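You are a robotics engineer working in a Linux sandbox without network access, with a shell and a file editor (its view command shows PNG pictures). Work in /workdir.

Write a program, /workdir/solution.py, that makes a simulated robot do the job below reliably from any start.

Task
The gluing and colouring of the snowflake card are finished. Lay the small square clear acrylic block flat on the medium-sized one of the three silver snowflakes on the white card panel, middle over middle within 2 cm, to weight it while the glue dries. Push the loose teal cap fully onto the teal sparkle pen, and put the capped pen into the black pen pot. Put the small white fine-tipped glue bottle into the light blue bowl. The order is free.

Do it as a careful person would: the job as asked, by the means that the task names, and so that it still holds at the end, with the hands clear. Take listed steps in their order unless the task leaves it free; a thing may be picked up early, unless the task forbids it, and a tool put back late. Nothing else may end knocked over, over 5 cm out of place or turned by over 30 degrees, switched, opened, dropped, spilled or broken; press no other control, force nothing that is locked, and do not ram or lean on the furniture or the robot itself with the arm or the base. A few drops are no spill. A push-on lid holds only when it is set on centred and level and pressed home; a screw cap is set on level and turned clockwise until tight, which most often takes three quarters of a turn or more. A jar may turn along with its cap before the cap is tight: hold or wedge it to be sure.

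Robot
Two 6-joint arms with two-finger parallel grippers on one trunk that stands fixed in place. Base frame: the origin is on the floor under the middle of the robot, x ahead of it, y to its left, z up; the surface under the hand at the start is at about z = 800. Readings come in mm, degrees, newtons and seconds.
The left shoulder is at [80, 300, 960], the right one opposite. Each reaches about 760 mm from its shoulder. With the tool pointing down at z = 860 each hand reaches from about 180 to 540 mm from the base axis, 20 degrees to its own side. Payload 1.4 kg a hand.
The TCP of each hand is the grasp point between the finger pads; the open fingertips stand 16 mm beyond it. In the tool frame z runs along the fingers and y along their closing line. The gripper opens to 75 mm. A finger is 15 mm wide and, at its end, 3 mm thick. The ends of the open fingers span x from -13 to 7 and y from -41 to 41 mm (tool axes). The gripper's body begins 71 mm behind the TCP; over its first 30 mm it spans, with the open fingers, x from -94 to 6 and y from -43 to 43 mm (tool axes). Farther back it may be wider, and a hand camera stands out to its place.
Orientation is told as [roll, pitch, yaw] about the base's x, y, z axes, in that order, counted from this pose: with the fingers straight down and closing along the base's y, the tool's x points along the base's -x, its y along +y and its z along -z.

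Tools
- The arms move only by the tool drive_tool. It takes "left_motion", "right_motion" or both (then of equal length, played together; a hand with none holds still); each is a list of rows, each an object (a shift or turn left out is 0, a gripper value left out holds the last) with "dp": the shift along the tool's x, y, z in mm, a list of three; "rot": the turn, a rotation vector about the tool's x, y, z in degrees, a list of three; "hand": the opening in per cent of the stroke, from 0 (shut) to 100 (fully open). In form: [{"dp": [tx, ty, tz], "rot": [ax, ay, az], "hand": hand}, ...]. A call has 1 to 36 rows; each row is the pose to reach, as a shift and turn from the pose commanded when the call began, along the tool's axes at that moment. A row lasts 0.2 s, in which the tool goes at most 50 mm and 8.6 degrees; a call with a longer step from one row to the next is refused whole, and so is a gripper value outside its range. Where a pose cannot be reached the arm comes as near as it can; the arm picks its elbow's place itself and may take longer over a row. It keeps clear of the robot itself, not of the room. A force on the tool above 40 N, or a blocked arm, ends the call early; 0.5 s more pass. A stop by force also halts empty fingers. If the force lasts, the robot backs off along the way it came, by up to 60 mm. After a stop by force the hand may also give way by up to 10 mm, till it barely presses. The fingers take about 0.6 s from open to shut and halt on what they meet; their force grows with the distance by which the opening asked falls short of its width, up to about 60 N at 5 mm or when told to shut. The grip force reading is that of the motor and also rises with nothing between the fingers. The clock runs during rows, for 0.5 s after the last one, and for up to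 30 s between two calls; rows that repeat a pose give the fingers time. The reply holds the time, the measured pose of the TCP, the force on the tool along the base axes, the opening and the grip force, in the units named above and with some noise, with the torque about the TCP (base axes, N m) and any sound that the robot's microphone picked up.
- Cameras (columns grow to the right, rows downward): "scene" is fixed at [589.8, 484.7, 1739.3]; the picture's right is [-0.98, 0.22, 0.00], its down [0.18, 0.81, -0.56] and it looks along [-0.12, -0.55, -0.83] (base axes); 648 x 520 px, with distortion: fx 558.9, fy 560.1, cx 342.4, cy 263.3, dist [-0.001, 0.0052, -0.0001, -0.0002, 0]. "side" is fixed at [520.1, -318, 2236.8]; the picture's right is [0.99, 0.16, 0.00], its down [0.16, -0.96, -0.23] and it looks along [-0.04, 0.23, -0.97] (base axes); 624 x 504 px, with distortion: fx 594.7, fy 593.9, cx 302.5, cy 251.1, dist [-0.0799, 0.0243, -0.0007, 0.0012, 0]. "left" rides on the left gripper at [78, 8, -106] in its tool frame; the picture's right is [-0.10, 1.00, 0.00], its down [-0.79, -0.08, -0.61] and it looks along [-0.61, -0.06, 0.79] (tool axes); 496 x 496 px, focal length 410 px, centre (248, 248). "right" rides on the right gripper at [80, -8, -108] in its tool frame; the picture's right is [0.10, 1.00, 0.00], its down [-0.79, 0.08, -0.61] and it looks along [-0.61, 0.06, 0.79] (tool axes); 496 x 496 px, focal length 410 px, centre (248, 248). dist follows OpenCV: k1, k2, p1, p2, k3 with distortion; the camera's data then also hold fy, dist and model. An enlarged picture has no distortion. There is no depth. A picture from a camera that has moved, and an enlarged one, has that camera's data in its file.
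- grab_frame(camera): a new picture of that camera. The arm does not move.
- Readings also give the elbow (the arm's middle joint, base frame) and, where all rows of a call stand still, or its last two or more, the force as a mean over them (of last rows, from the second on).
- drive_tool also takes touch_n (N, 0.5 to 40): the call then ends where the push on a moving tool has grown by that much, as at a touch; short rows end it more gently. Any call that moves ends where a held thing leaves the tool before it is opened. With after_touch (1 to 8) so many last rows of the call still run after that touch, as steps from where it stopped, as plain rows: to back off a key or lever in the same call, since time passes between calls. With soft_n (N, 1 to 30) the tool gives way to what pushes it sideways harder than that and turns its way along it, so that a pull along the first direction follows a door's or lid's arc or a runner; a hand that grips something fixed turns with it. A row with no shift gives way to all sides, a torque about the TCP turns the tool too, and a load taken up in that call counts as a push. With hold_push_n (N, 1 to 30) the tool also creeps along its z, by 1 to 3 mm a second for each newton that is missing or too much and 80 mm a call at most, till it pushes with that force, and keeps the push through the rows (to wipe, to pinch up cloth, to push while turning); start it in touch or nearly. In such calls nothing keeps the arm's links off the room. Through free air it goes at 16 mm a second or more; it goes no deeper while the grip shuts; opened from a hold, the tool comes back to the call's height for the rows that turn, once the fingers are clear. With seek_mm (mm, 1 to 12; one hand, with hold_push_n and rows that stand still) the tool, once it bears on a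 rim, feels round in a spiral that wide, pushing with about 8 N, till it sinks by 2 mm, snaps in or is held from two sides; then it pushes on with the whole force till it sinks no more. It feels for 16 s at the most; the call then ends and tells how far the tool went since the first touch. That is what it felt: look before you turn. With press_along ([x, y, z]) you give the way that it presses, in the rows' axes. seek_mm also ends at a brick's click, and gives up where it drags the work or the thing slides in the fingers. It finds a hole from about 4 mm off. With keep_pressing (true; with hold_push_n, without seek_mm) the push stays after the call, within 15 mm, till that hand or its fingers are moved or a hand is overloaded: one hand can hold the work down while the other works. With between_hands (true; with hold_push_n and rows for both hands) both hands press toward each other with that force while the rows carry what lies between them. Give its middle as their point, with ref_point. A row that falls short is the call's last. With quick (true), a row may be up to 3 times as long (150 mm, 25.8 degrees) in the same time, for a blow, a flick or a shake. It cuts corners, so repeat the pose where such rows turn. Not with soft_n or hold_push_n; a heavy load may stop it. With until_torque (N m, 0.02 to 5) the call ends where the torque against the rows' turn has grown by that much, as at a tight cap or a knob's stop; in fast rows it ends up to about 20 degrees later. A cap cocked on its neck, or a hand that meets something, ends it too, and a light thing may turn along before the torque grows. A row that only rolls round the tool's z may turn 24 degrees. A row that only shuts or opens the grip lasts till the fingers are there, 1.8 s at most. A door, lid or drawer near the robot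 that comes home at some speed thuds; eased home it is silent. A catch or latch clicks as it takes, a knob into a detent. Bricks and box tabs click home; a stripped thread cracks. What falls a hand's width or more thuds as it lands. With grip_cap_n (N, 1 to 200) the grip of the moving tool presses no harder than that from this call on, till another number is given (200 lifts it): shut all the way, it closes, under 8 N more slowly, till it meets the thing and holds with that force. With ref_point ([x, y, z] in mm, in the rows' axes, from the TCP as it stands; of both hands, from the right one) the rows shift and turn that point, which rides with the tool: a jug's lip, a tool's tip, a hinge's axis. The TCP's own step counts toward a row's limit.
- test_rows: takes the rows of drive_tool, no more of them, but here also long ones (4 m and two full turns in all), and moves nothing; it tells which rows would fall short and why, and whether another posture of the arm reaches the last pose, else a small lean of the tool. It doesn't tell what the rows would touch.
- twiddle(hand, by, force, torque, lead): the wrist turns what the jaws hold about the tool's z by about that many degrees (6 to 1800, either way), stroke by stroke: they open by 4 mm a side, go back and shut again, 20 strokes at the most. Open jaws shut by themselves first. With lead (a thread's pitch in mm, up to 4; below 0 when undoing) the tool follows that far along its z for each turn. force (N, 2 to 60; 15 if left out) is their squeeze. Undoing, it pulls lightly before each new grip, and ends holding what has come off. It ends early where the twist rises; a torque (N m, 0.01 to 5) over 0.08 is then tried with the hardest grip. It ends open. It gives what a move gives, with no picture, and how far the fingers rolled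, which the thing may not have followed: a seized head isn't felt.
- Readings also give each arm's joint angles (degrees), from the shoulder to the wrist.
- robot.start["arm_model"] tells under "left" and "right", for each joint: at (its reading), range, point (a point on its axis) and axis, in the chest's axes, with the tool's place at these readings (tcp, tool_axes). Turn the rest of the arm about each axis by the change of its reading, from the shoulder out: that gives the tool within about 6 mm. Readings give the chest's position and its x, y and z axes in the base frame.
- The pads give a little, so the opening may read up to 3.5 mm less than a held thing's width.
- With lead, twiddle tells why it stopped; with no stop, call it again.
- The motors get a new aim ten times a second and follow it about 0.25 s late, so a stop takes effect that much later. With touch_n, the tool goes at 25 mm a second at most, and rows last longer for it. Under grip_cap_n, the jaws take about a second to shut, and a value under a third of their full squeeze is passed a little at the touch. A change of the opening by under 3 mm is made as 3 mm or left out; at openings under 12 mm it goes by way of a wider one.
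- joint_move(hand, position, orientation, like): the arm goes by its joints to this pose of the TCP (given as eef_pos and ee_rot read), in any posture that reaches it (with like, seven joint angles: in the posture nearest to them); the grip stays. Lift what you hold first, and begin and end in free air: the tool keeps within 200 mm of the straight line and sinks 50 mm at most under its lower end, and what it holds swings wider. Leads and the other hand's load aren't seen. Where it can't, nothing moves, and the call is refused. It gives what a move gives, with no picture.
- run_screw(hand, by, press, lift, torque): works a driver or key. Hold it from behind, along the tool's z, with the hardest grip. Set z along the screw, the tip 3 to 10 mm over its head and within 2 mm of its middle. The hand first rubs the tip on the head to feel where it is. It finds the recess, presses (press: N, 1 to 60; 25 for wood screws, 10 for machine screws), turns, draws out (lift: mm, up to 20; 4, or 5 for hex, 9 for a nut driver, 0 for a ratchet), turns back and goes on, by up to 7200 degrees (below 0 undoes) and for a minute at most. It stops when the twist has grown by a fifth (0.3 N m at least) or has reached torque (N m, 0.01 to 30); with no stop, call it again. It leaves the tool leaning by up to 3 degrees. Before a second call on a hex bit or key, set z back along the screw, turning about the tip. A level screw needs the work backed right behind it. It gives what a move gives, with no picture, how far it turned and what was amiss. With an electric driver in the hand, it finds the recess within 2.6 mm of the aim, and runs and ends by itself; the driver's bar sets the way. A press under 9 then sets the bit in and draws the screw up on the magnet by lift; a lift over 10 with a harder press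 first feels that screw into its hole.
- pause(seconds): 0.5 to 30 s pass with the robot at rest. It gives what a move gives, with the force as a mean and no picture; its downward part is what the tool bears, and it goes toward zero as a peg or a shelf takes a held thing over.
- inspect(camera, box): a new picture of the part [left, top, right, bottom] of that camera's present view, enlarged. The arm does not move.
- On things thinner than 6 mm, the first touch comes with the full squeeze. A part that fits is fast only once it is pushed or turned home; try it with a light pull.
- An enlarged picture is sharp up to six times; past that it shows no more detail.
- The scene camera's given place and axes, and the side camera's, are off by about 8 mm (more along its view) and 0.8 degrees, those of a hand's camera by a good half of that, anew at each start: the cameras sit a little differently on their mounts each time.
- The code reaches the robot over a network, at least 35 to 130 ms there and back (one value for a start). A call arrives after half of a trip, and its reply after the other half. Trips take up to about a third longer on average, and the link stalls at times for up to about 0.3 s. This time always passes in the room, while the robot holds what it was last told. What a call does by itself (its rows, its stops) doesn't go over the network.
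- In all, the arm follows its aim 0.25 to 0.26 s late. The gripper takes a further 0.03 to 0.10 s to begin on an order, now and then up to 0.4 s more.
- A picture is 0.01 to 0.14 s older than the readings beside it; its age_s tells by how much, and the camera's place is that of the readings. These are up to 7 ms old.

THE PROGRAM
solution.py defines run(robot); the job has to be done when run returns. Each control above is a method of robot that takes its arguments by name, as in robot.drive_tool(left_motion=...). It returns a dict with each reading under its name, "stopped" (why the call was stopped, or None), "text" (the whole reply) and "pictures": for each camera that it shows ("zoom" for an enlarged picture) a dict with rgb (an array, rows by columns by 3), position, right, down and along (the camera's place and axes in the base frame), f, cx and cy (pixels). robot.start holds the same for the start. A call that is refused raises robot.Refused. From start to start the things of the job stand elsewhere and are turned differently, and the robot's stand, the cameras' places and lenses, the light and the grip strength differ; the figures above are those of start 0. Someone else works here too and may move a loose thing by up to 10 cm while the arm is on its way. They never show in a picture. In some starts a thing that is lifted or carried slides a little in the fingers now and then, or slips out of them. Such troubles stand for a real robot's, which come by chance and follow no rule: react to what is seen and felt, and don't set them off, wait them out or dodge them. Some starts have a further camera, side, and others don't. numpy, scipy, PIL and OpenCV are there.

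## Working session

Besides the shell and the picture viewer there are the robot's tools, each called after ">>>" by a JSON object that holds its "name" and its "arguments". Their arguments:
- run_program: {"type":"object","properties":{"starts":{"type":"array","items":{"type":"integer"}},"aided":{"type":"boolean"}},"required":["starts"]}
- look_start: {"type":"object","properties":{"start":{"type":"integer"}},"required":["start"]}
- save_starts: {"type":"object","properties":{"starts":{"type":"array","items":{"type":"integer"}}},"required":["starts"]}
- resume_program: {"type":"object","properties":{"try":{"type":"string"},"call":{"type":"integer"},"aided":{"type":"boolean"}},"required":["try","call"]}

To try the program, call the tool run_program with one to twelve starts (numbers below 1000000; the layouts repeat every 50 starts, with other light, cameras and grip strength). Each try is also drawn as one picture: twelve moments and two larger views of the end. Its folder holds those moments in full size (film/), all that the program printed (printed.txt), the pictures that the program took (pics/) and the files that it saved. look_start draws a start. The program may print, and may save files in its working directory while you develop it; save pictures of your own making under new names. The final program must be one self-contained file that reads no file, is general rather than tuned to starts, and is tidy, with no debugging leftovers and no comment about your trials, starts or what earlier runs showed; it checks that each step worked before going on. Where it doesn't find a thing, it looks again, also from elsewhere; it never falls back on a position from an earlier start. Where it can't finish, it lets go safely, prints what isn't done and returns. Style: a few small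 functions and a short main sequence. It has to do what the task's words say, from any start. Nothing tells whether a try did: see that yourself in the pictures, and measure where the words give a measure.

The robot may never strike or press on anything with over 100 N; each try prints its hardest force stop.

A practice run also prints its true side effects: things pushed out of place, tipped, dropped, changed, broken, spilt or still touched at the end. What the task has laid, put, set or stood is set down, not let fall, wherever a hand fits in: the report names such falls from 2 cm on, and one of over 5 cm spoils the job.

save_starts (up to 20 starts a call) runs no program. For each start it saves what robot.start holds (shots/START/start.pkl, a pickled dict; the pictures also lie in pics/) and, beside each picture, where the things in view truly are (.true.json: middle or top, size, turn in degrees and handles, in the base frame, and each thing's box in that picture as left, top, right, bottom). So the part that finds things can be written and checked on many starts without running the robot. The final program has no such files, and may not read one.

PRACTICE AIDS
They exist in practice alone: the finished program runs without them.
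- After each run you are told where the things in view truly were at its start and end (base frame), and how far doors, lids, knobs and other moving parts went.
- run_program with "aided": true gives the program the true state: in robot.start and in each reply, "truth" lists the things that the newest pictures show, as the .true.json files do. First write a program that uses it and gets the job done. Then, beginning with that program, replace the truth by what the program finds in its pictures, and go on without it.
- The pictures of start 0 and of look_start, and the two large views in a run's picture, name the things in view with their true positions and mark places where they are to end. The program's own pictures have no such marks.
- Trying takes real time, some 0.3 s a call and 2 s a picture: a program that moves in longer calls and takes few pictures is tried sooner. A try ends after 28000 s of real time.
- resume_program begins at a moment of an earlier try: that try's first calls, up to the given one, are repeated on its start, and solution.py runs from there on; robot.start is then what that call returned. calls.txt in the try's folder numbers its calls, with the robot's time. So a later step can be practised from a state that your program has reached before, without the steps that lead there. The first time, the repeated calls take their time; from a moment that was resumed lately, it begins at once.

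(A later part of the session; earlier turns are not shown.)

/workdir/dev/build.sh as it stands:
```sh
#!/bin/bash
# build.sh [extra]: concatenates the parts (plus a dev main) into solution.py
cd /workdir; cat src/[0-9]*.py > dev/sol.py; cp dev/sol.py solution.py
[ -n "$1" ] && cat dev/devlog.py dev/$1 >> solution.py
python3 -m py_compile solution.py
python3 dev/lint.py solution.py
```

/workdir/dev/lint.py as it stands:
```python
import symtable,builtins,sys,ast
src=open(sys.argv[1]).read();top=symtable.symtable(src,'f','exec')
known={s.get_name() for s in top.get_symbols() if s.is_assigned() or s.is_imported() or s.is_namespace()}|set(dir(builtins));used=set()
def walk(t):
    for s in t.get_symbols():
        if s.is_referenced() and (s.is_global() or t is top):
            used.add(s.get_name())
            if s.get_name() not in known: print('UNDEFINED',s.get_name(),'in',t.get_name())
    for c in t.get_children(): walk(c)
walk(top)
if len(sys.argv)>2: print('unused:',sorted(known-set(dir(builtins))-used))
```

```bash
cd /workdir; cat src/30_arm.py src/40_calib.py src/50_bench.py
```

```text
# ---------------------------------------------------------------- the arms

FULL_OPENING = 75.0
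FINGERTIPS = np.array([[6.0, -39.0, 16.0], [6.0, 39.0, 16.0]])
PADS = np.array([-3.0, 0.0, 10.0])  # where the fingers pinch a thin thing
TRUNK = np.array([[0, y, 135, 905] for y in range(-400, 401, 50)], float)
TABLE_TOP = np.array([[500, 0, 2000, TABLE + 5]])
EMPTY_WAITS = [(290, 340, 1090, 0), (140, 520, 1090, 70)]  # x, y, z and heading of the left hand
LOADED_WAITS = [(440, 220, 1130, 0), (430, 40, 1100, -35), (440, 480, 1130, 25)]


@lru_cache
def hand_points(opening):
    """Points all over the hand and its camera, in tool axes."""
    points = []
    for z in range(16, -57, -12):
        for x in np.linspace(7, max(-94, -5 - 1.05 * (16 - z) - 1.3 * max(0, -27 - z)), 8):
            points += [(x, s * (opening / 2 + t), z) for s in (-1, 1) for t in (0, 3 + 0.3 * (16 - z))]
    points += product(np.linspace(-94, 6, 8), np.linspace(-45, 45, 7), (-71, -86, -101))
    points += [(-44, 0, z) + 33 * level(a) for z in range(-120, -201, -20) for a in range(0, 360, 30)]
    points += [(x, y, -120) for x in range(-10, 80, 10) for y in (-10, 10)]
    points += [(89 + x, y, z - 120) for x, z in ((17, 2), (-17, -2), (2, -17), (-2, 17)) for y in (-22, 0, 22)]
    return np.array(points, float)


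def gap_to(balls, posts):
    """The least gap between balls (x, y, z, radius) and upright cylinders (x, y, radius, top)."""
    beside = cdist(balls[:, :2], posts[:, :2]) - posts[:, 2]
    return (np.maximum(beside, balls[:, 2:3] - posts[:, 3]) - balls[:, 3:]).min()


def gap_between(balls, others):
    return (cdist(balls[:, :3], others[:, :3]) - balls[:, 3:] - others[:, 3]).min()


def as_row(step):
    return {"dp": list(step[:3]), "rot": list(step[3:])}


def eased(count):
    t = np.arange(1, count + 1) / count
    return t * t * (3 - 2 * t)


class Arm:
    """One arm, worked in true poses: its readings are corrected by what calibration found."""

    def __init__(self, robot, name, readings):
        self.robot, self.name, self.side, self.readings = robot, name, SIDES[name], readings
        self.mount = compose(inverse(self.read_pose()), camera_pose(robot.start["pictures"][name]))
        self.home = self.read_pose()
        self.errors = np.zeros(24)  # joint offsets, sag, the offsets of tool and camera, and a shift
        self.grey = np.full(3, 170.0)
        self.held = None  # what it holds, with its pose in tool axes
        self.as_gripped = None  # its camera's view of that before the lift
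        self.partner = None

    def read_pose(self):
        axes = Rotation.from_euler("xyz", self.readings[self.name + "_ee_rot"], degrees=True).as_matrix()
        return np.array(self.readings[self.name + "_eef_pos"], float), axes @ TOOL_DOWN

    def to_true(self, read):
        """Each joint is off by its own offset, by sag, and by its share, to first order, of a fixed shift."""
        q, behind, ahead = (solve_joints(self.side, shifted(read, t * self.errors[21:]))[0] for t in (0, -0.01, 0.01))
        levers = np.array([[1, 0.6, 0.25], [0, 1, 0.4], [0, 0, 1]]) @ np.sin(link_angles(q))
        bend = np.sin(np.radians(min(q[2] - FOREARM_BEND, 90))) ** 2
        share = 50 * (ahead - behind) * bend / (bend + 0.009)
        bent = q + self.errors[:6] + np.r_[0, self.errors[6:9] * levers, 0, 0] + share
        tool = compose(read, compose(inverse(forward(self.side, q)), forward(self.side, bent)))
        return nudge(tool, self.errors[9:15])

    def aim(self, true):
        """The pose that is read at a true one, and the room to the arm's limits, less if it is not quite met."""
        q, room = solve_joints(self.side, true)
        read, tries = shifted(forward(self.side, q - self.errors[:6]), -self.errors[21:]), []
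        while len(tries) < 7 and (len(tries) < 2 or tries[-1][0] > 0.1):
            rest = compose(inverse(self.to_true(read)), true)
            tries.append((np.linalg.norm(rest[0]), compose(read, rest)))
            read = tries[-1][1]
        miss, read = min(tries, key=lambda attempt: attempt[0])
        return read, min(room, solve_joints(self.side, read)[1] - 5 * miss)

    def to_read(self, true):
        return self.aim(true)[0]

    def pose(self):
        return self.to_true(self.read_pose())

    def opening(self):
        return self.readings[self.name + "_grip_width"]

    def room(self, pose):
        return self.aim(pose)[1]

    def corrected(self, picture):
        tool = self.to_true(compose(camera_pose(picture), inverse(self.mount)))
        return compose(tool, nudge(self.mount, self.errors[15:21]))

    def holding(self):
        """The pose of what it holds."""
        return compose(self.pose(), self.held.pose)

    def carrying(self, pose):
        """The hand's pose that puts what it holds at this pose."""
        return compose(pose, inverse(self.held.pose))

    def check_hold(self):
        if self.held and self.opening() < self.held.shape.width() - 5:
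            name, self.held = self.held.shape.name, None
            raise Trouble(f"the {self.name} hand has lost the {name}")

    def balls(self, pose, opening=None):
        """Balls that cover the forearm, the hand and what it holds."""
        points = hand_points(round(self.opening() if opening is None else opening))
        if self.held:
            body = self.held.shape.points()
            spine = np.linspace(body.min(axis=0) * X, body.max(axis=0) * X, 12)
            points = np.vstack([points, placed(self.held.pose, np.vstack([body[::3], spine]))])
        elbow, wrist, joint = arm_points(self.side, solve_joints(self.side, pose)[0])
        outward = np.cross(joint - wrist, np.cross(Z, joint - [60, 300 * self.side, 0]))
        links = np.vstack([np.linspace(elbow, wrist, 8), joint, joint - 65 * unit(outward)])
        return np.vstack([np.c_[placed(pose, points), np.zeros(len(points))], np.c_[links, np.full(len(links), 42)]])

    def clearance(self, pose, posts, opening=None):
        return gap_to(self.balls(pose, opening), np.vstack([TRUNK, posts]))

    def drive(self, steps, **options):
        """Run rows, given as steps from the present aim. A stop of the call is Trouble."""
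        self.call([as_row(step) for step in steps], **options)
        if self.readings["stopped"]:
            raise Trouble(f"{self.name} hand: {self.readings['stopped']}")
        self.check_hold()

    def call(self, rows, **options):
        self.readings.update(self.robot.drive_tool(**{self.name + "_motion": rows}, **options))

    def grip(self, opening, force=200):
        self.call([{"hand": min(100.0, 100 * opening / FULL_OPENING)}], grip_cap_n=force)

    def step(self, goal, speed=60):
        """One straight move from where the hand is read to be, which also takes out its lag."""
        step = difference(self.read_pose(), self.to_read(goal))
        rows = max(np.linalg.norm(step[:3]) / (0.2 * speed), np.linalg.norm(step[3:]) / 4)
        self.drive([step * t for t in eased(min(int(rows) + 1, 36))])

    def shift(self, vector, speed=25):
        """Move the aim without turning it, which leaves the wrist's friction undisturbed."""
        rows = int(np.linalg.norm(vector) / (0.2 * speed)) + 2
        self.drive([np.r_[vector @ self.pose()[1] * t, 0, 0, 0] for t in eased(rows)])

    def settle(self, goal, within=1.2, tries=5):
        for _ in range(tries):
            miss = difference(self.pose(), goal)
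            if np.linalg.norm(miss[:3]) < within and np.linalg.norm(miss[3:]) < 0.5 * within:
                break
            self.step(goal)

    def slide(self, goal, stops=(0.3, 0.7, 1.0), speed=60):
        """Go along a straight line, coming back onto it at each stop."""
        start = self.pose()
        for t in stops:
            self.step(nudge(start, difference(start, goal) * t), speed)

    def joint_path(self, poses):
        joints = [solve_joints(self.side, self.to_read(pose))[0] for pose in poses]
        return np.vstack([np.linspace(a, b, int(abs(b - a).max() / 2.5) + 2) for a, b in zip(joints, joints[1:])])

    def route(self, goal, posts):
        """A joint path to the goal that keeps off the posts, the table and the other arm, rising only as needed."""
        if self.room(goal) < 0:
            raise Trouble(f"the {self.name} hand does not reach so far")
        start, routes = self.pose(), []
        other = self.partner.balls(self.partner.pose())
        groups = [TRUNK, TABLE_TOP, *posts[:, None]]

        def gaps(pose):
            balls = self.balls(pose)
            return np.array([gap_between(balls, other), *(gap_to(balls, group) for group in groups)])

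        wanted = np.minimum(25, np.minimum(gaps(start), gaps(goal)) - 3)
        for first, last in sorted(product((0, 50, 110, 180, 260), repeat=2), key=sum):
            path = self.joint_path([start, self.raised(start, first), self.raised(goal, last), goal])
            least = np.min([gaps(self.to_true(forward(self.side, q))) for q in path], axis=0)
            if (least >= wanted).all():
                return path
            routes.append((least[least < wanted].min(), path))
        gap, path = max(routes, key=lambda route: route[0])
        if gap < 5:
            raise Trouble(f"the {self.name} hand finds no free way")
        return path

    def raised(self, pose, height):
        """The pose so much higher, its fingers swung forward as far as the arm needs for that."""
        hinge = level(bearing(pose[0] - [60, 300 * self.side, 0]) - 90)
        options = [(pose[0] + Z * height, turn(hinge * swing) @ pose[1]) for swing in range(0, 50, 10)]
        return next((option for option in options if height and self.room(option) > 3), pose)

    def travel(self, goal, posts):
        """Follow a free route, slowly where the arm is stretched, and let the hand come to rest."""
        path = self.route(goal, posts)
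        poses = [forward(self.side, q) for q in path]
        legs = np.array([difference(a, b) for a, b in zip(poses, poses[1:])])
        stretch = 1 / np.sin(np.radians(np.clip(path[:, 2] - FOREARM_BEND, 18, 90)))
        spans = (np.linalg.norm(legs[:, :3], axis=1) / 30, np.linalg.norm(legs[:, 3:], axis=1) / 5,
                 15 * abs(np.diff(stretch)))
        clock = np.cumsum(np.r_[0, np.max(spans, axis=0) + 1e-3])
        places = np.interp(eased(int(clock[-1]) + 2) * clock[-1], clock, np.arange(len(clock)))
        rows = [nudge(poses[int(t)], legs[min(int(t), len(legs) - 1)] * (t % 1)) for t in places] + 6 * poses[-1:]
        base = self.read_pose()
        for first in range(0, len(rows), 36):
            self.drive([difference(base, row) for row in rows[first:first + 36]])
            base = rows[first:first + 36][-1]
        self.settle(goal, within=4, tries=2)

    def park(self, posts, *sights):
        """Wait out of the way and clear of these lines of sight; with a load, well over the table."""
        options = [(np.array([x, y * self.side, z]), attitude(heading * self.side, 48))
                   for x, y, z, heading in (LOADED_WAITS if self.held else EMPTY_WAITS)]
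        avoided = np.vstack([self.partner.balls(self.partner.pose()), *sights])
        pose = max(options, key=lambda pose: min(gap_between(self.balls(pose), avoided), 20))
        if np.linalg.norm(self.pose()[0] - pose[0]) > 15:
            self.travel(pose, posts)

    def view(self, picture):
        return View(picture, self.corrected(picture), self.grey)


class FixedCamera:
    """A camera in the room, with the correction to its given pose."""

    def __init__(self, robot, name):
        self.robot, self.name = robot, name
        self.error, self.grey = np.zeros(6), np.full(3, 170.0)

    def view(self, picture):
        return View(picture, nudge(camera_pose(picture), self.error), self.grey)

    def sight(self, place, width):
        """Balls that fill its line of sight to something so wide."""
        eye = self.robot.start["pictures"][self.name]["position"]
        return np.linspace([*place, width / 2 + 20], [*eye, 0], 60)


def look(camera, points=None):
    """A new view from an arm's or a fixed camera, enlarged to show the points if any are given."""
    robot, name = camera.robot, camera.name
    if points is None:
        return camera.view(robot.grab_frame(camera=name)["pictures"][name])
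    whole = camera.view(robot.start["pictures"][name])
    if isinstance(camera, Arm):
        whole.pose = compose(camera.pose(), nudge(camera.mount, camera.errors[15:21]))
    size = np.array(whole.picture["rgb"].shape[1::-1])
    pixels = whole.project(np.reshape(points, (-1, 3))).clip(0, size)
    half = size * np.clip((np.ptp(pixels, axis=0) / size).max(), 1 / 6, 1) / 2
    middle = np.clip((pixels.min(axis=0) + pixels.max(axis=0)) / 2, half, size - half)
    box = [int(round(v)) for v in (*(middle - half), *(middle + half))]
    return camera.view(robot.inspect(camera=name, box=box)["pictures"]["zoom"])


# ---------------------------------------------------------------- calibration

ERROR_SPREAD = np.r_[0.3, 0.4, 0.5, 4, 3, 4, [0.3] * 3, [1.2] * 3, 0.3, 0.3, 0.8, 4, 4, 7, [0.3] * 3, [30] * 3]
VIEW_SPREAD = np.r_[np.full(3, 1.0), np.full(3, 0.15)]


def viewpoints(arm, target, posts):
    """Free poses, each as unlike the earlier ones as can be, whose camera looks down on the target."""
    ahead, options = bearing(target - [60, 300 * arm.side, 0]), []
    for swing, pitch, roll, aside, distance in product(range(-60, 61, 20), (45, 55, 65, 75, 85), range(-90, 91, 30),
                                                       (-0.3, 0, 0.3), (220, 280, 340, 400)):
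        axes = attitude(ahead + swing, pitch, roll)
        sight = axes @ arm.mount[1] @ unit(np.array([aside, -0.36, 1]))
        pose = target - distance * sight - axes @ arm.mount[0], axes
        if sight[2] < -0.45 and pose[0][2] > TABLE + 85:
            q, room = solve_joints(arm.side, pose)
            if room > 6:
                options.append((pose, q))
    joints = np.array([q for _, q in options]) * [2, 1, 1, 1, 1.5, 0.7]
    novelty = 1000 - np.linalg.norm(joints - joints.mean(axis=0), axis=1)
    while novelty.max() > 0:
        best = np.argmax(novelty)
        if arm.clearance(options[best][0], posts) > 40:
            yield options[best][0]
            novelty = np.minimum(novelty, np.linalg.norm(joints - joints[best], axis=1))
        novelty[best] = 0


def survey_mat(arm, flake, posts):
    """Pictures of the mat from varied postures, each with the camera's pose over the mat."""
    pictures, sightings = [], []
    for pose in islice(viewpoints(arm, flake, posts), 14):
        arm.travel(pose, posts)
        view = look(arm)
        pictures.append(view.picture)
        over_mat = pose_over_mat(view, flake)
        if over_mat is not None:
            sightings.append((view.picture, over_mat))
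            arm.grey = mat_colour(view, flake)
        if len(sightings) == 6:
            break
    arm.park(posts)
    if len(sightings) < 3:
        raise Trouble(f"the {arm.name} camera does not make out the mat")
    return sightings, fingertip_pixels(pictures)


def calibrate(arms, surveys, flake):
    """Fit each arm's errors so that its camera poses agree with the mat. Gives the mat's pose."""

    def misfit(x):
        mat, parts = (at_height(x, CARD), turn(Z * x[2])), [x[2:3] / 1.0]
        for arm, (sightings, tips), errors in zip(arms, surveys, x[3:].reshape(len(arms), -1)):
            arm.errors = errors
            own_view = View(sightings[0][0], nudge(arm.mount, errors[15:21]), arm.grey)
            parts += [errors / ERROR_SPREAD, (arm.to_true(arm.home)[0] - arm.home[0]) / 2]
            parts += [(own_view.project(FINGERTIPS) - tips).ravel()]
            parts += [difference(arm.corrected(picture), compose(mat, over_mat)) / VIEW_SPREAD
                      for picture, over_mat in sightings]
        return np.concatenate(parts)

    x = least_squares(misfit, np.r_[flake[:2], np.zeros(1 + len(arms) * len(ERROR_SPREAD))]).x
    x = least_squares(misfit, x, loss="soft_l1", f_scale=2).x
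    misfit(x)
    return at_height(x, CARD), turn(Z * x[2])


def calibrate_fixed(camera, mat):
    view = look(camera, patch(mat[0], 200, 200))
    over_mat = pose_over_mat(view, mat[0])
    if over_mat is not None:
        camera.error = difference(camera_pose(view.picture), compose(mat, over_mat))
    camera.grey = mat_colour(view, mat[0])


# ---------------------------------------------------------------- finding things

def overlooks(arm):
    """High poses from which a hand's camera sees, bit by bit, all of the table that the arms reach."""
    for roll, swing in arm.side * np.array(list(product((-90, 0, 90), (20, -20, -60)))):
        yield [60, 300 * arm.side, 1090] + 230 * level(swing), attitude(swing, 60, roll)


class Bench:
    """The robot at its table, and where it has last seen each thing."""

    def __init__(self, robot):
        readings = dict(robot.start)
        self.left, self.right = self.arms = [Arm(robot, name, readings) for name in SIDES]
        self.left.partner, self.right.partner = self.right, self.left
        self.cameras = [FixedCamera(robot, name) for name in ("scene", "side") if name in robot.start["pictures"]]
        self.seen, self.tiles, self.first_tiles = {}, {}, {}
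        self.doubted = []  # sightings on which a grasp has failed
        self.regrips = 0  # how often the block was laid down to be taken anew
        self.flake = self.mat = None
        self.pot_tries = 0  # how often the pen was held over the pot
        self.pen = PEN  # CAPPED_PEN once the cap has snapped on

    def pause(self, seconds):
        self.left.readings.update(self.left.robot.pause(seconds=seconds))

    def posts(self, *without):
        return np.vstack([np.zeros((0, 4)), *(s.posts() for name, s in self.seen.items() if name not in without)])

    def park(self, showing=None):
        """Clear the scene camera's view of a thing and, as far as the hands are empty, of the table's front."""
        thing = [self.cameras[0].sight(showing.pose[0], showing.shape.width())] if showing else []
        front = [self.cameras[0].sight((430, y, TABLE), 40) for y in range(-300, 301, 100)]
        for arm in self.arms:
            arm.park(self.posts(), *(thing if arm.held else thing + front))

    def lookouts(self, target=None):
        """Cameras with the target or the table in view: first those in the room, then that of each free hand."""
        yield from self.cameras
        for arm in self.arms:
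            for pose in overlooks(arm) if target is None else islice(viewpoints(arm, target, self.posts()), 3):
                if not arm.held and arm.room(pose) > 3 and arm.clearance(pose, self.posts()) > 20:
                    arm.partner.park(self.posts())
                    arm.travel(pose, self.posts())
                    yield arm

    def grounded(self, guess):
        """The guess, raised if the mat lies under it."""
        lift = (CARD - TABLE) * (abs(guess.pose[0] - self.mat)[:2] < MAT_HALF).all()
        return replace(guess, pose=shifted(guess.pose, lift * Z))

    def overhangs(self, guess):
        return guess.pose[0][0] - guess.shape.width() / 4 < self.mat[0] - TABLE_EDGE

    def hidden(self, camera, view, guess):
        """Whether another thing is known to be at that place or in front of it, or an arm is in the way."""
        sight = np.vstack([at_height(guess.pose[0], TABLE), np.linspace(guess.pose[0], view.pose[0], 100)])
        sight = np.c_[sight, np.zeros(len(sight))]
        return (gap_to(sight, np.vstack([TRUNK, self.posts(guess.shape.name)])) < 2
                or any(gap_between(sight, arm.balls(arm.pose())) < 12 for arm in self.arms if arm is not camera))

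    def guesses(self, camera, shapes):
        """The likeliest places for a thing on the part of the table that the arms reach, tile by tile.

        Any straight edge is like a standing block, so that is only looked for where the table has changed.
        """
        rough, whole = [], isinstance(camera, Arm) and look(camera).past_fingers()
        for tile in product(self.mat[0] + [-305, -85], self.mat[1] + [-390, -130, 130, 390]):
            key = camera, tile, self.left.readings["time"]
            corners = patch(at_height(tile, TABLE), 190, 190)
            view = self.tiles[key] = whole or self.tiles.get(key) or look(camera, corners)
            first = whole or camera.view(self.first_tiles.setdefault((camera, tile), view.picture))
            for shape in shapes:
                shown = Change(view.picture, view.pose, view.grey, first) if shape is STANDING_BLOCK else view
                fits = match(shown, shape, on_table(shape, tile), (115, 130), 2.0, shape.turns, count=5)
                rough += [(self.grounded(guess), shown) for guess in fits]
        rough = [(guess, view) for guess, view in rough if not (self.overhangs(guess) or self.hidden(camera, view, guess))]
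        rough.sort(key=lambda pair: -pair[0].score)
        return sorted((refine(view, guess) for guess, view in rough[:5]), key=lambda guess: -guess.score)

    def doubts(self, sighting):
        return sum(old.shape is sighting.shape and np.linalg.norm(old.pose[0] - sighting.pose[0]) < 15
                   for old in self.doubted)

    def belief(self, sighting):
        """Its score, less far out and for each grasp that failed there. A standing cap also looks like a lying one."""
        nearness = 1 - np.linalg.norm(sighting.pose[0] - self.mat + 250 * X) / 2000
        favour = 1.25 if sighting.shape is STANDING_CAP else 1
        return sighting.score * nearness * favour * 0.65 ** self.doubts(sighting)

    def search(self, shapes):
        """The likeliest place that an enlarged picture bears out. One camera after another looks, until it is sure."""
        found = []
        for camera in self.lookouts():
            guesses = self.guesses(camera, shapes)
            checked = [inspect(camera, guess) for guess in guesses[:3]
                       if guess.score > max(0.5 * guess.shape.enough, 0.6 * guesses[0].score)]
            found += filter(None, checked)
            if any(self.belief(sighting) > sighting.shape.enough + 0.1 for sighting in found):
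                break
        if not found:
            raise Trouble(f"the {shapes[0].name} is not to be seen")
        return max(found, key=self.belief)

    def find(self, shape):
        """Look for a thing, first where it was, and note its place."""
        self.park(self.seen.get(shape.name))
        last = self.seen.pop(shape.name, None)
        again = (inspect(camera, last) for camera in self.cameras if last and last not in self.doubted)
        found = next((now for now in again if now and now.score > 0.7 * last.score), None)
        self.seen[shape.name] = found or self.search(POSTURES.get(shape.name, (shape,)))
        self.park(self.seen[shape.name])
        return self.seen[shape.name]

    def check_in_place(self, thing):
        """It is Trouble if the cameras that have a free view of a thing no longer see it there."""
        arms = np.vstack([arm.balls(arm.pose()) for arm in self.arms])
        free = [camera for camera in self.cameras
                if gap_between(camera.sight(thing.pose[0], thing.shape.width()), arms) > -10]
        if free and not any(now and np.linalg.norm(now.pose[0] - thing.pose[0]) < 12
                            for now in (inspect(camera, thing) for camera in free)):
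            raise Trouble(f"the {thing.shape.name} is no longer where it was seen")


def inspect(camera, guess):
    """The thing as an enlarged picture of the guessed place shows it, or None."""
    view = look(camera, placed(guess.pose, guess.shape.points()) + 25 * slab(1, 0)[:, None])
    found = refine(view, match(view, guess.shape, guess.pose, 16, 2.0, guess.shape.turns)[0])
    return found if found.score > found.shape.enough else None


def get_ready(bench):
    """Clear the view, find the card, calibrate arms and cameras on the mat and see where the things are."""
    for arm in bench.arms:
        arm.step(shifted(arm.pose(), Z * (TABLE + 190 - arm.pose()[0][2])), speed=120)
    bench.park()
    for camera in bench.lookouts():
        flake, score = find_flake(look(camera), [620, 0], (330, 400))
        if score > 0.055:
            bench.flake, bench.mat = flake, flake + MAT_MIDDLE
            break
    else:
        raise Trouble("the snowflake card is not to be seen")
    for camera in bench.cameras:
        calibrate_fixed(camera, (flake, np.eye(3)))
    roughly = bench.find(POT).posts() + [0, 0, 20, 0]
    mat = calibrate(bench.arms, [survey_mat(arm, flake, roughly) for arm in bench.arms], flake)
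    bench.flake, bench.mat = mat[0], mat[0] + MAT_MIDDLE
    for camera in bench.cameras:
        calibrate_fixed(camera, mat)
    for shape in (POT, BOWL, PEN, BOTTLE, BLOCK, CAP):
        with suppress(Trouble):
            bench.find(shape)
```

```bash
cd /workdir; cat src/60_handling.py
```

```text
# ---------------------------------------------------------------- picking up and setting down

@dataclass
class Grasp:
    """A way to take a thing, told in the thing's own frame."""
    arm: Arm
    heading: float
    pitch: float
    along: float  # from the thing's origin to the fingertips, along the hand's heading
    merit: float = 0.0
    height: float = 1.5  # of the hand's lowest point over what the thing lies on

    def pose(self, sighting):
        heading = bearing(sighting.pose[1][:, 0]) + self.heading
        axes, ground = attitude(heading, self.pitch), sighting.pose[0][2] - sighting.shape.height
        point = sighting.pose[0] + self.along * level(heading) - 10 * axes[:, 2]
        return at_height(point, ground + self.height - (hand_points(0) @ axes[2]).min()), axes

    def hover(self, sighting):
        """The pose from which the hand's camera looks down on it as steeply as it can with all of it in view."""
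        pose = nudge(self.pose(sighting), np.r_[-85 * Z, 0, 0, 0])
        points = placed(inverse(pose), placed(sighting.pose, sighting.shape.points())) - self.arm.mount[0]
        return nudge(pose, np.r_[X * (points[:, 0] + 0.22 * points[:, 2]).max(), 0, 0, 0])


def gape_for(shape):
    return min(shape.width() + 24, FULL_OPENING)


def best_grasp(bench, sighting, grasps):
    """Of the grasps within reach, the one with the most merit and room, or None, after its rating."""
    posts, gape, rated = bench.posts(sighting.shape.name), gape_for(sighting.shape), []
    for grasp in grasps:
        arm, pose, hover = grasp.arm, grasp.pose(sighting), grasp.hover(sighting)
        room = min(arm.room(p) for p in (pose, hover, shifted(pose, 40 * Z)))
        if room > 3:
            gap = min(arm.clearance(pose, posts, gape), arm.clearance(shifted(pose, 40 * Z), posts, gape),
                      arm.clearance(hover, posts, FULL_OPENING))
            if gap > -8:
                rated.append((grasp.merit + min(room, 12) + min(gap, 30) + 3 * min(gap, 8), grasp))
    return max(rated, key=lambda option: option[0], default=(-999, None))


def confirm(bench, arm, before):
    """Look at a thing again from close by. It is Trouble if it is not where it was seen.

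    A tilted thing seems shifted from here, so a place at which it was found twice over is believed.
    """
    view, shape = look(arm), before.shape
    now = refine(view, match(view, shape, before.pose, 24, 1.5, range(-15, 16, 5) if len(shape.turns) > 1 else [0])[0])
    if now.score > 0.07 and np.linalg.norm(now.pose[0] - before.pose[0]) < 14:
        return now
    if bench.doubts(before) and before.score + now.score > 2 * shape.enough:
        return before
    bench.doubted.append(before)
    raise Trouble(f"the {shape.name} is no longer where it was seen")


def take_hold(arm, thing, force):
    """Shut the fingers on a thing and note how it lies between them: centred, and square to them."""
    arm.grip(0, force)
    if not -5 < arm.opening() - thing.shape.width() < 4:
        raise Trouble(f"the {arm.name} hand misses the {thing.shape.name}")
    place, axes = compose(inverse(arm.pose()), thing.pose)
    side = axes[:, 0] if abs(axes[1, 0]) < 0.7 else axes[:, 1]
    arm.held = Sighting(thing.shape, (place * [1, 0, 1], turn_onto(side, side * [1, 0, 1]) @ axes))


def lift(bench, sighting, grasp):
    """Look at a thing again from close by, grip it and lift it. Gives the arm."""
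    arm = grasp.arm
    if arm.held:
        empty_hands(bench)
    arm.partner.park(bench.posts())
    arm.grip(FULL_OPENING)
    arm.travel(grasp.hover(sighting), bench.posts())
    closer = confirm(bench, arm, sighting)
    bench.doubted.append(sighting)
    pose = grasp.pose(closer)
    arm.grip(gape_for(sighting.shape))
    arm.slide(shifted(pose, 35 * Z), (0.5, 1))
    arm.slide(pose, (0.4, 0.8, 1), speed=40)
    arm.settle(pose, within=1.5, tries=2)
    take_hold(arm, closer, sighting.shape.squeeze)
    arm.as_gripped = look(arm)
    del bench.seen[sighting.shape.name], bench.doubted[-1]
    arm.slide(shifted(pose, 40 * Z), (0.4, 1), speed=50)
    return arm


def has_slid(arm):
    """Whether the edges that a thing had when it was gripped are gone from their place in the hand's picture."""
    views = arm.as_gripped, look(arm)
    pixels = views[1].project(placed(arm.holding(), arm.held.shape.points())).astype(int).clip(3, 492)
    (left, top), (right, bottom) = pixels.min(axis=0), pixels.max(axis=0)
    then, now = (edge_field(np.log(view.picture["rgb"] + 8.0, dtype=np.float32)) for view in views)
    then, now = then[top:bottom, left:right], now[top - 3:bottom + 3, left - 3:right + 3]
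    return cv2.matchTemplate(now, then, cv2.TM_CCORR).max() < 0.43 * (then**2).sum()


def pick_up(bench, sighting, grasps):
    """Lift a thing in the best of these ways. If it lies too far or badly for all, it is first moved to the middle."""
    grasp = best_grasp(bench, sighting, grasps)[1]
    if grasp:
        return lift(bench, sighting, grasp)
    shape, others = sighting.shape, []
    period, length = min(shape.turns.stop, 180), np.ptp(shape.points()[:, 0])
    for arm, heading, pitch, part in product(bench.arms, range(0, 360, 10), (37, 42, 50, 60, 75, 90),
                                             (-0.35, -0.2, 0, 0.25)):
        skew = min(heading % period, -heading % period)
        if skew <= 30:
            merit = pitch / 10 - skew / 2 - 40 * abs(part) - 40 * bool(arm.held)
            others.append(Grasp(arm, heading, pitch, part * length, merit))
    grasp = best_grasp(bench, sighting, others)[1]
    if not grasp:
        raise Trouble(f"no hand can get at the {shape.name}")
    set_down(bench, lift(bench, sighting, grasp), grasps)
    raise Trouble(f"the {shape.name} had to be moved first")


def let_go(arm, back, extra=12):
    """Open just enough and draw the fingers away by that shift."""
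    arm.grip(arm.opening() + extra)
    arm.held = None
    arm.slide(shifted(arm.pose(), back), (0.3, 1))


def resting(arm):
    """The hand's pitch at which what it holds comes down squarely on the table, and the TCP's height then."""
    points = np.vstack([hand_points(0), placed(arm.held.pose, arm.held.shape.points())])

    def awkwardness(pitch):
        up = attitude(0, pitch)[2]
        slope = arm.held.pose[1][:, 0] @ up
        return arm.held.pose[0] @ up - (points @ up).min() + 40 * abs(slope) * np.sqrt(1.001 - slope**2)

    pitch = min(range(36, 114), key=awkwardness)
    return pitch, TABLE + 1 - (points @ attitude(0, pitch)[2]).min()


def set_down(bench, arm, grasps=()):
    """Lay what a hand holds on the bare table before the mat, where there is room and one of these grasps will work."""
    (pitch, height), held = resting(arm), arm.held

    def merit(pose):
        room = min(arm.room(pose), arm.room(shifted(pose, 40 * Z)), 10)
        gap = min(arm.clearance(pose, bench.posts(), FULL_OPENING), 40)
        place, axes = compose(pose, held.pose)
        lying = Sighting(held.shape, on_table(held.shape, place, bearing(axes[:, 0])))
        regrasp = best_grasp(bench, lying, grasps if room > 3 and gap > 5 else ())[0]
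        return regrasp + 5 * room + gap - (abs(place[1]) + place[0]) / 8

    pose = max(((at_height((bench.mat[0] - MAT_HALF[0] - x, y), height), attitude(heading, pitch))
                for x, y, heading in product((90, 130, 170), range(-120, 121, 40), range(-90, 91, 20))), key=merit)
    arm.partner.park(bench.posts())
    arm.travel(shifted(pose, 40 * Z), bench.posts())
    arm.slide(pose, (0.5, 0.85, 1), speed=30)
    let_go(arm, 50 * Z)
    bench.seen[held.shape.name] = Sighting(held.shape, on_table(held.shape, compose(pose, held.pose)[0]), 1.0)
    bench.find(held.shape)


def empty_hands(bench):
    """Lay down what the hands hold. A pen that is held by its end is first passed to the other hand."""
    for arm in bench.arms:
        if arm.held and resting(arm)[1] > TABLE + 60:
            with suppress(Trouble):
                pass_pen(bench, arm, ACROSS_FINGERS[arm.partner.name])
                arm = arm.partner
        if arm.held:
            set_down(bench, arm)


def holder(bench, shape):
    return next((arm for arm in bench.arms if arm.held and arm.held.shape is shape), None)


# ---------------------------------------------------------------- the glue

def pick_up_glue(bench):
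    grasps = [Grasp(bench.right, heading, pitch, 0, -abs(pitch - 65) / 4 - heading / 30, 3)
              for heading, pitch in product((0, 180), range(45, 91, 5))]
    return pick_up(bench, bench.find(BOTTLE), grasps)


def glue_is_in(bowl, camera):
    guess = at_height(bowl.pose[0], TABLE + 25), np.eye(3)
    view = look(camera, None if isinstance(camera, Arm) else patch(guess[0], 80, 80))
    return match(view, BOTTLE, guess, 20, 1.5, BOTTLE.turns)[0].score > 0.09


def put_glue_in_bowl(bench):
    bowl = bench.find(BOWL)
    if not holder(bench, BOTTLE) and BOTTLE.name not in bench.seen and any(glue_is_in(bowl, c) for c in bench.cameras):
        return
    arm = holder(bench, BOTTLE) or pick_up_glue(bench)
    bed, nozzle_up = at_height(bowl.pose[0], TABLE + 29), turn(Y * -16)
    options = [arm.carrying((bed - 2 * level(heading), turn(Z * heading) @ nozzle_up)) for heading in range(0, 360, 10)]
    posts = bench.posts(BOWL.name)
    pose = max(options, key=lambda p: min(arm.room(p), arm.room(shifted(p, 55 * Z)), arm.clearance(p, posts), 40))
    arm.travel(shifted(pose, 55 * Z), bench.posts())
    pose = shifted(pose, confirm(bench, arm, bowl).pose[0] - bowl.pose[0])
    arm.slide(pose, (0.5, 0.85, 1), speed=40)
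    let_go(arm, 60 * Z)
    if not glue_is_in(confirm(bench, arm, bowl), arm):
        raise Trouble("the glue bottle is not seen in the bowl")


# ---------------------------------------------------------------- the block

def block_on_flake(bench, arm, held):
    """The hand's pose that sets the block, so held, down on the snowflake, after what that pose is worth.

    At the end of the arm's reach the hand comes in flatter and the block is laid a little short.
    Its lowest edge stays just clear of the snowflake, which it would otherwise lever up.
    """
    ahead, options = bearing(bench.flake - [60, 300 * arm.side, 0]), []
    pitch, corners = np.degrees(np.arcsin(-held[1][2, 2])), placed(held, BLOCK.points())
    for short, tilt in product(range(0, 16, 3), range(0, 21, 2)):
        up = attitude(0, pitch - tilt)[2]
        lowest = min((hand_points(48) @ up).min(), (corners @ up).min() - 3)
        drop = (corners @ up).min() - lowest
        for swing in (0, -15, 15, -30, 30):
            axes = attitude(ahead + swing, pitch - tilt)
            pose = at_height(bench.flake - short * level(ahead) - axes @ held[0], CARD + 2.5 - lowest), axes
            if drop > 30 or (room := arm.room(pose)) < 2:
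                break
            gap = min(arm.clearance(pose, bench.posts(BLOCK.name), FULL_OPENING), 25)
            options.append((gap + min(room, 10) / 2 - short**2 / 8 - tilt - 2 * drop - abs(swing) / 10, pose))
            if gap == 25:
                break
    return max(options, key=lambda option: option[0], default=(-999, None))


def pick_up_block(bench):
    block, grasps = bench.find(BLOCK), []
    if block.shape is STANDING_BLOCK:
        from_the_side = [Grasp(arm, heading, 37, 0, height=25) for arm, heading in product(bench.arms, (0, 180))]
        set_down(bench, pick_up(bench, block, from_the_side))
        raise Trouble("the block had to be laid flat first")
    for arm, pitch, along in product(bench.arms, (42, 46, 52, 60), (-20, -14, -7, 0)):
        held = compose(inverse(Grasp(arm, 0, pitch, along).pose(block)), block.pose)
        merit = block_on_flake(bench, arm, held)[0] + along / 3 + pitch / 5
        grasps += [Grasp(arm, heading, pitch, along, merit) for heading in range(0, 360, 90) if merit > -500]
    if not grasps:
        raise Trouble("the snowflake is out of reach")
    return pick_up(bench, block, grasps)


def follow_flake(bench):
    """Note it if the card has been moved. Close by, a fainter match will do, as the block may cover a part."""
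    flake, score = find_flake(look(bench.cameras[0], patch(bench.flake, 150, 150)), bench.flake, 135)
    moved = np.linalg.norm(flake - bench.flake)
    if moved > 6 and score > 0.043 + min(moved, 80) / 2500:
        bench.flake = flake


def check_block(bench, laid):
    """See that the block lies on the middle of the snowflake, and lies still."""
    follow_flake(bench)
    for camera in bench.lookouts(bench.flake):
        view = look(camera, patch(laid[0], 80, 80))
        block = refine(view, match(view, BLOCK, laid, 30, 1.5, range(-20, 21, 5))[0])
        if block.score > BLOCK.enough:
            bench.pause(8)
            later = bench.seen[BLOCK.name] = refine(look(camera, patch(laid[0], 80, 80)), block)
            if np.linalg.norm(later.pose[0] - bench.flake) < 18 and np.linalg.norm(later.pose[0] - block.pose[0]) < 4:
                return
            break
    raise Trouble("the block is not seen at rest in the middle of the snowflake")


def lay_block_on_flake(bench):
    follow_flake(bench)
    arm = holder(bench, BLOCK) or pick_up_block(bench)
    follow_flake(bench)
    pose = block_on_flake(bench, arm, arm.held.pose)[1]
    if pose is None:
        raise Trouble("the snowflake is out of reach")
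    back = 35 * Z - 20 * level(bearing(pose[1][:, 2]))
    arm.travel(shifted(pose, back), bench.posts())
    if bench.regrips < 2 and has_slid(arm):
        bench.regrips += 1
        set_down(bench, arm)
        raise Trouble("the block had slid in the fingers")
    arm.slide(shifted(pose, 8 * Z), (0.6, 1), speed=40)
    arm.slide(pose, (0.6, 1), speed=30)
    laid = at_height(arm.holding()[0], CARD + BLOCK.height), turn(Z * bearing(arm.holding()[1][:, 0]))
    let_go(arm, back, extra=16)
    bench.park()
    check_block(bench, laid)
```

```bash
cd /workdir; cat src/70_pen.py src/80_main.py
```

```text
# ---------------------------------------------------------------- the pen and its cap

def pen_hold(along, angle):
    """The pen's pose in a hand that grips it at this point of its length, turned by this angle between the pads."""
    axes = turn(Y * angle)
    return PADS - along * axes[:, 0], axes


BY_BUTT, BY_CAP = pen_hold(-32, -82), pen_hold(66, 119)
ACROSS_FINGERS = {"left": pen_hold(20, 180), "right": pen_hold(-20, 0)}
CAP_ON_PEN = (PEN_SHOULDER + CAP_HALF) * X, turn(Y * 180)
NIB_LENGTH = PEN_TIP - PEN_SHOULDER
PEN_GAPE, RUN_UP = 36, 68


def backed(pose, away):
    return nudge(pose, np.r_[away, 0, 0, 0])


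def hold_options(arm, held, pen, away):
    """The hand's poses, rolled round the pen, that hold it at this pose and can go back by away."""
    for roll in range(0, 360, 15):
        pose = compose(nudge(pen, np.r_[0, 0, 0, X * roll]), inverse(held))
        q, room = solve_joints(arm.side, pose)
        if room > 8 and solve_joints(arm.side, backed(pose, away))[1] > 8:
            across = unit(np.cross(pen[1][:, 0], compose(pose, arm.mount)[0] - pen[0]))
            strain = max(abs(q[4] - 90) - (60 if arm.name == "left" else 35), 0)
            yield min(room, 20) / 2 - strain / 3 + 2 * np.cross(across, pen[1][:, 0])[2], pose, across


def meeting(bench, holds, aways, openings):
    """Poses in which both hands have the pen, each by its hold, and their cameras see it from two sides."""
    posts, pairs = bench.posts(), []
    for x, y, z, heading in product((0, 40), (-80, -40, 0, 40), (980, 1030, 1080), (50, 60, 70, 85)):
        pen = np.array([max(bench.mat[0] - 312, 400) + x, y, z]), turn(Z * heading)
        options = [list(hold_options(arm, held, pen, away)) for arm, held, away in zip(bench.arms, holds, aways)]
        pairs += [(a[0] + b[0] - 20 * (a[2] @ b[2]) ** 2 - z / 50, a[1], b[1]) for a, b in product(*options)]
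    for _, *poses in sorted(pairs, key=lambda pair: -pair[0]):
        hands = [placed(pose, hand_points(opening)) for pose, opening in zip(poses, openings)]
        stops = [(arm, backed(pose, away * t)) for arm, pose, away in zip(bench.arms, poses, aways) for t in (0, 1)]
        free = (arm.clearance(pose, posts) > 25 and arm.room(pose) > 6 for arm, pose in stops)
        if cdist(*hands).min() > 12 and all(free):
            return poses
    raise Trouble("the hands find no room to meet")


def pick_up_pen(bench):
    ways = [*product([0], range(70, 111, 10), (10, 25)), *product([180], (42, 50, 60, 70, 80, 90), (-20, -30))]
    grasps = [Grasp(bench.left, heading, pitch, along, -abs(pitch - 80) / 5) for heading, pitch, along in ways]
    pick_up(bench, bench.find(bench.pen), grasps)


def check_swing(arm, views, *shapes):
    """If all the views show the thing swung round between the pads, note that hold and have the step begin anew."""
    swings = [(PADS - turn(Y * angle) @ PADS, turn(Y * angle)) for angle in (-30, -20, -10, 10, 20, 30)]
    fits = [triangulate(views, compose(compose(arm.pose(), swing), arm.held.pose), *shapes) for swing in swings]
    pose, scores = max(fits, key=lambda fit: min(fit[1]))
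    if min(scores) > 0.22:
        arm.held.pose = compose(inverse(arm.pose()), pose)
        raise Trouble(f"the {arm.held.shape.name} has swung round in the {arm.name} hand")


def see_hold(arm, views, *shapes):
    """Correct how a hand holds the pen or its cap from views of it."""
    pose, scores = triangulate(views, arm.holding(), *shapes)
    if max(scores) < 0.22:
        check_swing(arm, views, *shapes)
    held = compose(inverse(arm.pose()), pose)
    if max(scores) < 0.1 or np.linalg.norm(placed(inverse(held), PADS)[1:]) > 15:
        raise Trouble(f"the {arm.held.shape.name} is not seen in the {arm.name} hand")
    arm.held.pose = held


def pass_pen(bench, giver, hold):
    """The other hand takes the pen, by this hold. The right hand is always the one nearer to the butt."""
    taker, order = giver.partner, slice(None, None, giver.side)
    poses = meeting(bench, (giver.held.pose, hold)[order], (-60 * Z, -80 * Z)[order], (PEN_WIDTH, PEN_GAPE)[order])
    giving, taking = poses[order]
    giver.travel(giving, bench.posts())
    taker.grip(PEN_GAPE)
    taker.travel(backed(taking, -80 * Z), bench.posts())
    see_hold(giver, (look(giver), look(taker)), giver.held.shape)
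    taking = in_line(compose(taking, hold), giver.holding(), hold)
    taker.slide(taking, (0.4, 0.8, 1), speed=50)
    taker.settle(taking)
    take_hold(taker, Sighting(giver.held.shape, giver.holding()), 200 if hold is BY_BUTT else CAP.squeeze)
    let_go(giver, -60 * giving[1][:, 2], extra=25)
    bench.park()


def in_line(present, wanted, held):
    """The hand's pose that takes a round thing, so held, from its present pose onto the wanted one's axis."""
    return compose((wanted[0], turn_onto(present[1][:, 0], wanted[1][:, 0]) @ present[1]), inverse(held))


def pick_up_cap(bench):
    """A standing cap has its mouth down. Of a lying one, the hand's camera sees the nearer end."""
    left, cap = bench.left, bench.find(CAP)
    if cap.shape is STANDING_CAP:
        ways = product(range(-90, 91, 10), (50, 56, 61, 70))
        pick_up(bench, cap, [Grasp(left, heading, pitch, 0, -abs(pitch - 61) / 2, 24) for heading, pitch in ways])
        left.held = Sighting(CAP, nudge(left.held.pose, np.r_[0, 0, 0, Y * 90]))
    else:
        ways = product((0, 180), (80, 85, 90))
        pick_up(bench, cap, [Grasp(left, heading, pitch, 0, -pitch / 5) for heading, pitch in ways])
        holds = left.held.pose, nudge(left.held.pose, np.r_[0, 0, 0, Y * 180])
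        far, near = sorted(holds, key=lambda held: held[1][0, 0])
        score, = triangulate([look(left)], compose(left.pose(), near), MOUTH)[1]
        left.held.pose = near if score > MOUTH.enough else far


def cap_offset(bench):
    """The way from the cap's seat on the pen to its mouth."""
    return placed(bench.left.holding(), CAP_HALF * X) - placed(bench.right.holding(), PEN_SHOULDER * X)


def see_pen_and_cap(bench):
    """The right camera sees the cap's mouth until the nib is there. So does the left, of a cap across its fingers."""
    left, right = bench.arms
    views, crosswise = (look(right), look(left)), abs(left.held.pose[1][2, 0]) < 0.5
    if np.linalg.norm(cap_offset(bench)) > NIB_LENGTH + 5:
        see_hold(left, views, MOUTH, MOUTH if crosswise else CAP)
    elif not crosswise:
        see_hold(left, views[1:], CAP)
    see_hold(right, views, PEN_POINT)


def face_pen_and_cap(bench):
    left, right = bench.arms
    holds = compose(left.held.pose, inverse(CAP_ON_PEN)), right.held.pose
    aways = 10 * holds[0][1][:, 0], -RUN_UP * holds[1][1][:, 0]
    poses = meeting(bench, holds, aways, (PEN_WIDTH, PEN_WIDTH))
    left.travel(poses[0], bench.posts())
    right.travel(backed(poses[1], aways[1]), bench.posts())


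def thread_pen_into_cap(bench):
    """Steer the nib into the cap by eye. The hand keeps creeping on, as its joints lag anew at each reversal."""
    left, right = bench.arms
    for _ in range(70):
        if np.linalg.norm(cap_offset(bench)) < NIB_LENGTH + 20:
            see_pen_and_cap(bench)
        offset, axis = cap_offset(bench), right.holding()[1][:, 0]
        gap = offset @ axis
        aside = offset - gap * axis
        miss = np.linalg.norm(aside)
        if gap < NIB_LENGTH + 3 and miss > (3.2 if gap > NIB_LENGTH - 4 else 7):
            right.shift((gap - RUN_UP) * axis)
            seat = compose(left.holding(), inverse(CAP_ON_PEN))
            right.step(in_line(right.holding(), backed(seat, -RUN_UP * X), right.held.pose))
        elif gap < 4:
            return
        else:
            right.shift(0.7 * aside + min(gap - 1, np.interp(miss, (1.5, 4), (4.5, 2))) * axis)
    raise Trouble("the nib does not go into the cap")


def press_together(bench, forces):
    """Aim each joint past its place by just what it yields, so that the hands push without shifting."""
    axis, motions = bench.right.holding()[1][:, 0], {}
    for arm in bench.arms:
        q = solve_joints(arm.side, arm.read_pose())[0]
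        give = yielding(arm.side, arm.read_pose(), -arm.side * axis)
        aims = [forward(arm.side, q + give * force) for force in forces]
        motions[arm.name + "_motion"] = [as_row(difference(aims[0], aim)) for aim in aims[1:]]
    bench.left.readings.update(bench.left.robot.drive_tool(**motions))
    return "snap" in bench.left.readings["text"]


def push_cap_home(bench):
    """Press harder and harder until the cap is heard to snap on, then ease off."""
    for force in range(5, 36, 5):
        snapped = press_together(bench, np.linspace(force - 5, force, 4))
        if snapped or bench.left.readings["stopped"]:
            break
    press_together(bench, np.linspace(force, 0, 10))
    if not snapped:
        raise Trouble("the cap does not snap on")


def hangs_from_fingers(arm):
    return bool(arm.held) and arm.held.shape is CAPPED_PEN and arm.held.pose[1][:, 0] @ BY_CAP[1][:, 0] > 0.93


def cap_pen(bench):
    """Cap the pen between the hands. The left hand keeps it if its hold suits the pot, else the right."""
    left, right = bench.arms
    face_pen_and_cap(bench)
    axis = right.holding()[1][:, 0]
    try:
        thread_pen_into_cap(bench)
        push_cap_home(bench)
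    except Trouble:
        right.shift(-RUN_UP * axis)
        raise
    with suppress(Trouble):
        see_pen_and_cap(bench)
    bench.pen = right.held.shape = CAPPED_PEN
    left.held = Sighting(CAPPED_PEN, compose(inverse(left.pose()), right.holding()))
    done = right if hangs_from_fingers(left) else left
    let_go(done, -70 * done.pose()[1][:, 2], extra=25)
    done.park(bench.posts())


def way_into_pot(arm, floor, free, heading):
    """Poses that lower the pen, each leaning it back only as far as the arm's reach needs, and what the way costs."""
    hinge, way, cost = level(bearing(floor - [60, 300 * arm.side, 0]) - 90), [], 0
    for height in np.linspace(200, 8, 13):
        butt = floor + height * Z + np.interp(height, (0, 130), (4, 11)) * free
        for lean in range(0, 31, 2):
            axes = turn(hinge * lean) @ turn(Z * heading) @ turn(Y * -90)
            pose = arm.carrying((butt - PEN_BUTT * axes[:, 0], axes))
            if arm.room(pose) > 6:
                break
        else:
            return np.inf, None
        way.append(pose)
        cost += lean / 8
    return cost + 12 * abs(pose[1][:, 1] @ free) + abs(solve_joints(arm.side, pose)[0][4] - 90) / 6, way


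def teal_over(pot, camera):
    """The area of teal that a camera sees over the pot's rim."""
    view = look(camera, placed(pot.pose, post((-20, 70), (70, 70))))
    middle = pot.pose[0] + 25 * Z
    return vivid(view.sample(patch(middle, 55, 1.0, view.pose[1][:, 0], view.pose[1][:, 1]))[0]).sum()


def pen_is_in_pot(bench):
    if not bench.pot_tries or holder(bench, CAPPED_PEN):
        return False
    pot = bench.find(POT)
    return any(teal_over(pot, camera) > 55 for camera in bench.cameras)


def see_hanging_pen(bench):
    """Correct how the left hand holds the capped pen, from its own view and that of a camera in the room."""
    left = bench.left
    for camera in bench.cameras:
        views = look(left), look(camera, placed(left.holding(), CAPPED_PEN.points() * [1.2, 4, 4]))
        pose, scores = triangulate(views, left.holding(), CAPPED_PEN)
        if scores[-1] > 0.2:
            left.held.pose = compose(inverse(left.pose()), pose)
            return


def lower_pen(bench, pot, plan):
    """Follow the planned way down, aiming anew at two heights. If the pen is held up, lift it out again."""
    left, way = bench.left, plan()
    for stage in range(1, len(way)):
        try:
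            if stage in (1, 4):
                see_hanging_pen(bench)
                way = plan() or way
            if stage in (4, len(way) - 1):
                bench.check_in_place(pot)
            left.step(way[stage], speed=40)
            if left.pose()[0][2] > way[stage][0][2] + 13:
                raise Trouble("the pen is held up in the pot")
        except Trouble:
            for pose in way[stage - 1::-1]:
                left.step(pose)
            raise


def put_pen_in_pot(bench):
    """Lower the pen butt first into the free middle of the pot, past the thick marker that stands near it."""
    left, pot = bench.left, bench.find(POT)
    floor = at_height(pot.pose[0], MAT)
    view = look(bench.cameras[0], placed(pot.pose, post((-20, 50), (60, 50))))
    marker = match(view, MARKER, on_table(MARKER, floor), 22, 1.0, [0])[0]
    free = level(bearing(floor - marker.pose[0]) + (0, 50, -50)[bench.pot_tries % 3]) * (marker.score > MARKER.enough)
    heading = min(range(0, 360, 10), key=lambda heading: way_into_pot(left, floor, free, heading)[0])
    way = way_into_pot(left, floor, free, heading)[1]
    if not way:
        raise Trouble("the pen pot is out of reach")
    left.travel(way[0], bench.posts())
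    bench.pot_tries += 1
    lower_pen(bench, pot, lambda: way_into_pot(left, floor, free, heading)[1])
    let_go(left, 70 * Z, extra=6)
    if not pen_is_in_pot(bench):
        raise Trouble("the pen is not seen in the pot")


def cap_and_pot_pen(bench):
    left, right = bench.arms
    if pen_is_in_pot(bench):
        return
    if not hangs_from_fingers(left) and not right.held:
        if not holder(bench, bench.pen):
            empty_hands(bench)
            pick_up_pen(bench)
        pass_pen(bench, left, BY_BUTT)
    if bench.pen is PEN:
        if not left.held:
            pick_up_cap(bench)
        cap_pen(bench)
    if right.held:
        pass_pen(bench, right, BY_CAP)
    put_pen_in_pot(bench)


# ---------------------------------------------------------------- the whole job

def recover(bench):
    """After a mishap: note what has slipped out, free empty fingers and go back to the waiting places."""
    bench.pause(1)
    for arm in bench.arms:
        with suppress(Trouble):
            arm.check_hold()
    for arm in bench.arms:
        if not arm.held:
            arm.grip(arm.opening() + 16)
        if arm.pose()[0][2] < TABLE + 60:
            arm.slide(shifted(arm.pose(), 50 * Z))
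    bench.park()


def persist(bench, step):
    """Try a step until it is done or the same trouble has come four times. A repeat makes it start afresh."""
    troubles = []
    while True:
        try:
            step(bench)
            return True
        except Exception as trouble:
            print(f"Setback: {trouble}.")
            troubles.append(str(trouble))
        repeats = troubles.count(troubles[-1])
        give_up = repeats == 4 or len(troubles) == 12
        for remedy in (recover, empty_hands, recover) if give_up or repeats == 2 else (recover,):
            with suppress(Exception):
                remedy(bench)
        if give_up:
            return False


def run(robot):
    bench = Bench(robot)
    jobs = {"the glue bottle is not in the bowl": put_glue_in_bowl,
            "the pen is not capped and in the pot": cap_and_pot_pen,
            "the block is not on the snowflake": lay_block_on_flake}
    ready = persist(bench, get_ready)
    undone = [lack for lack, job in jobs.items() if not (ready and persist(bench, job))]
    print(f"Not done: {'; '.join(undone)}." if undone else "Done.")
```

```bash
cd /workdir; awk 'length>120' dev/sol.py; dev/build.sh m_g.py
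```

```text
        rough = [(guess, view) for guess, view in rough if not (self.overhangs(guess) or self.hidden(camera, view, guess))]
UNDEFINED tweak in run
```

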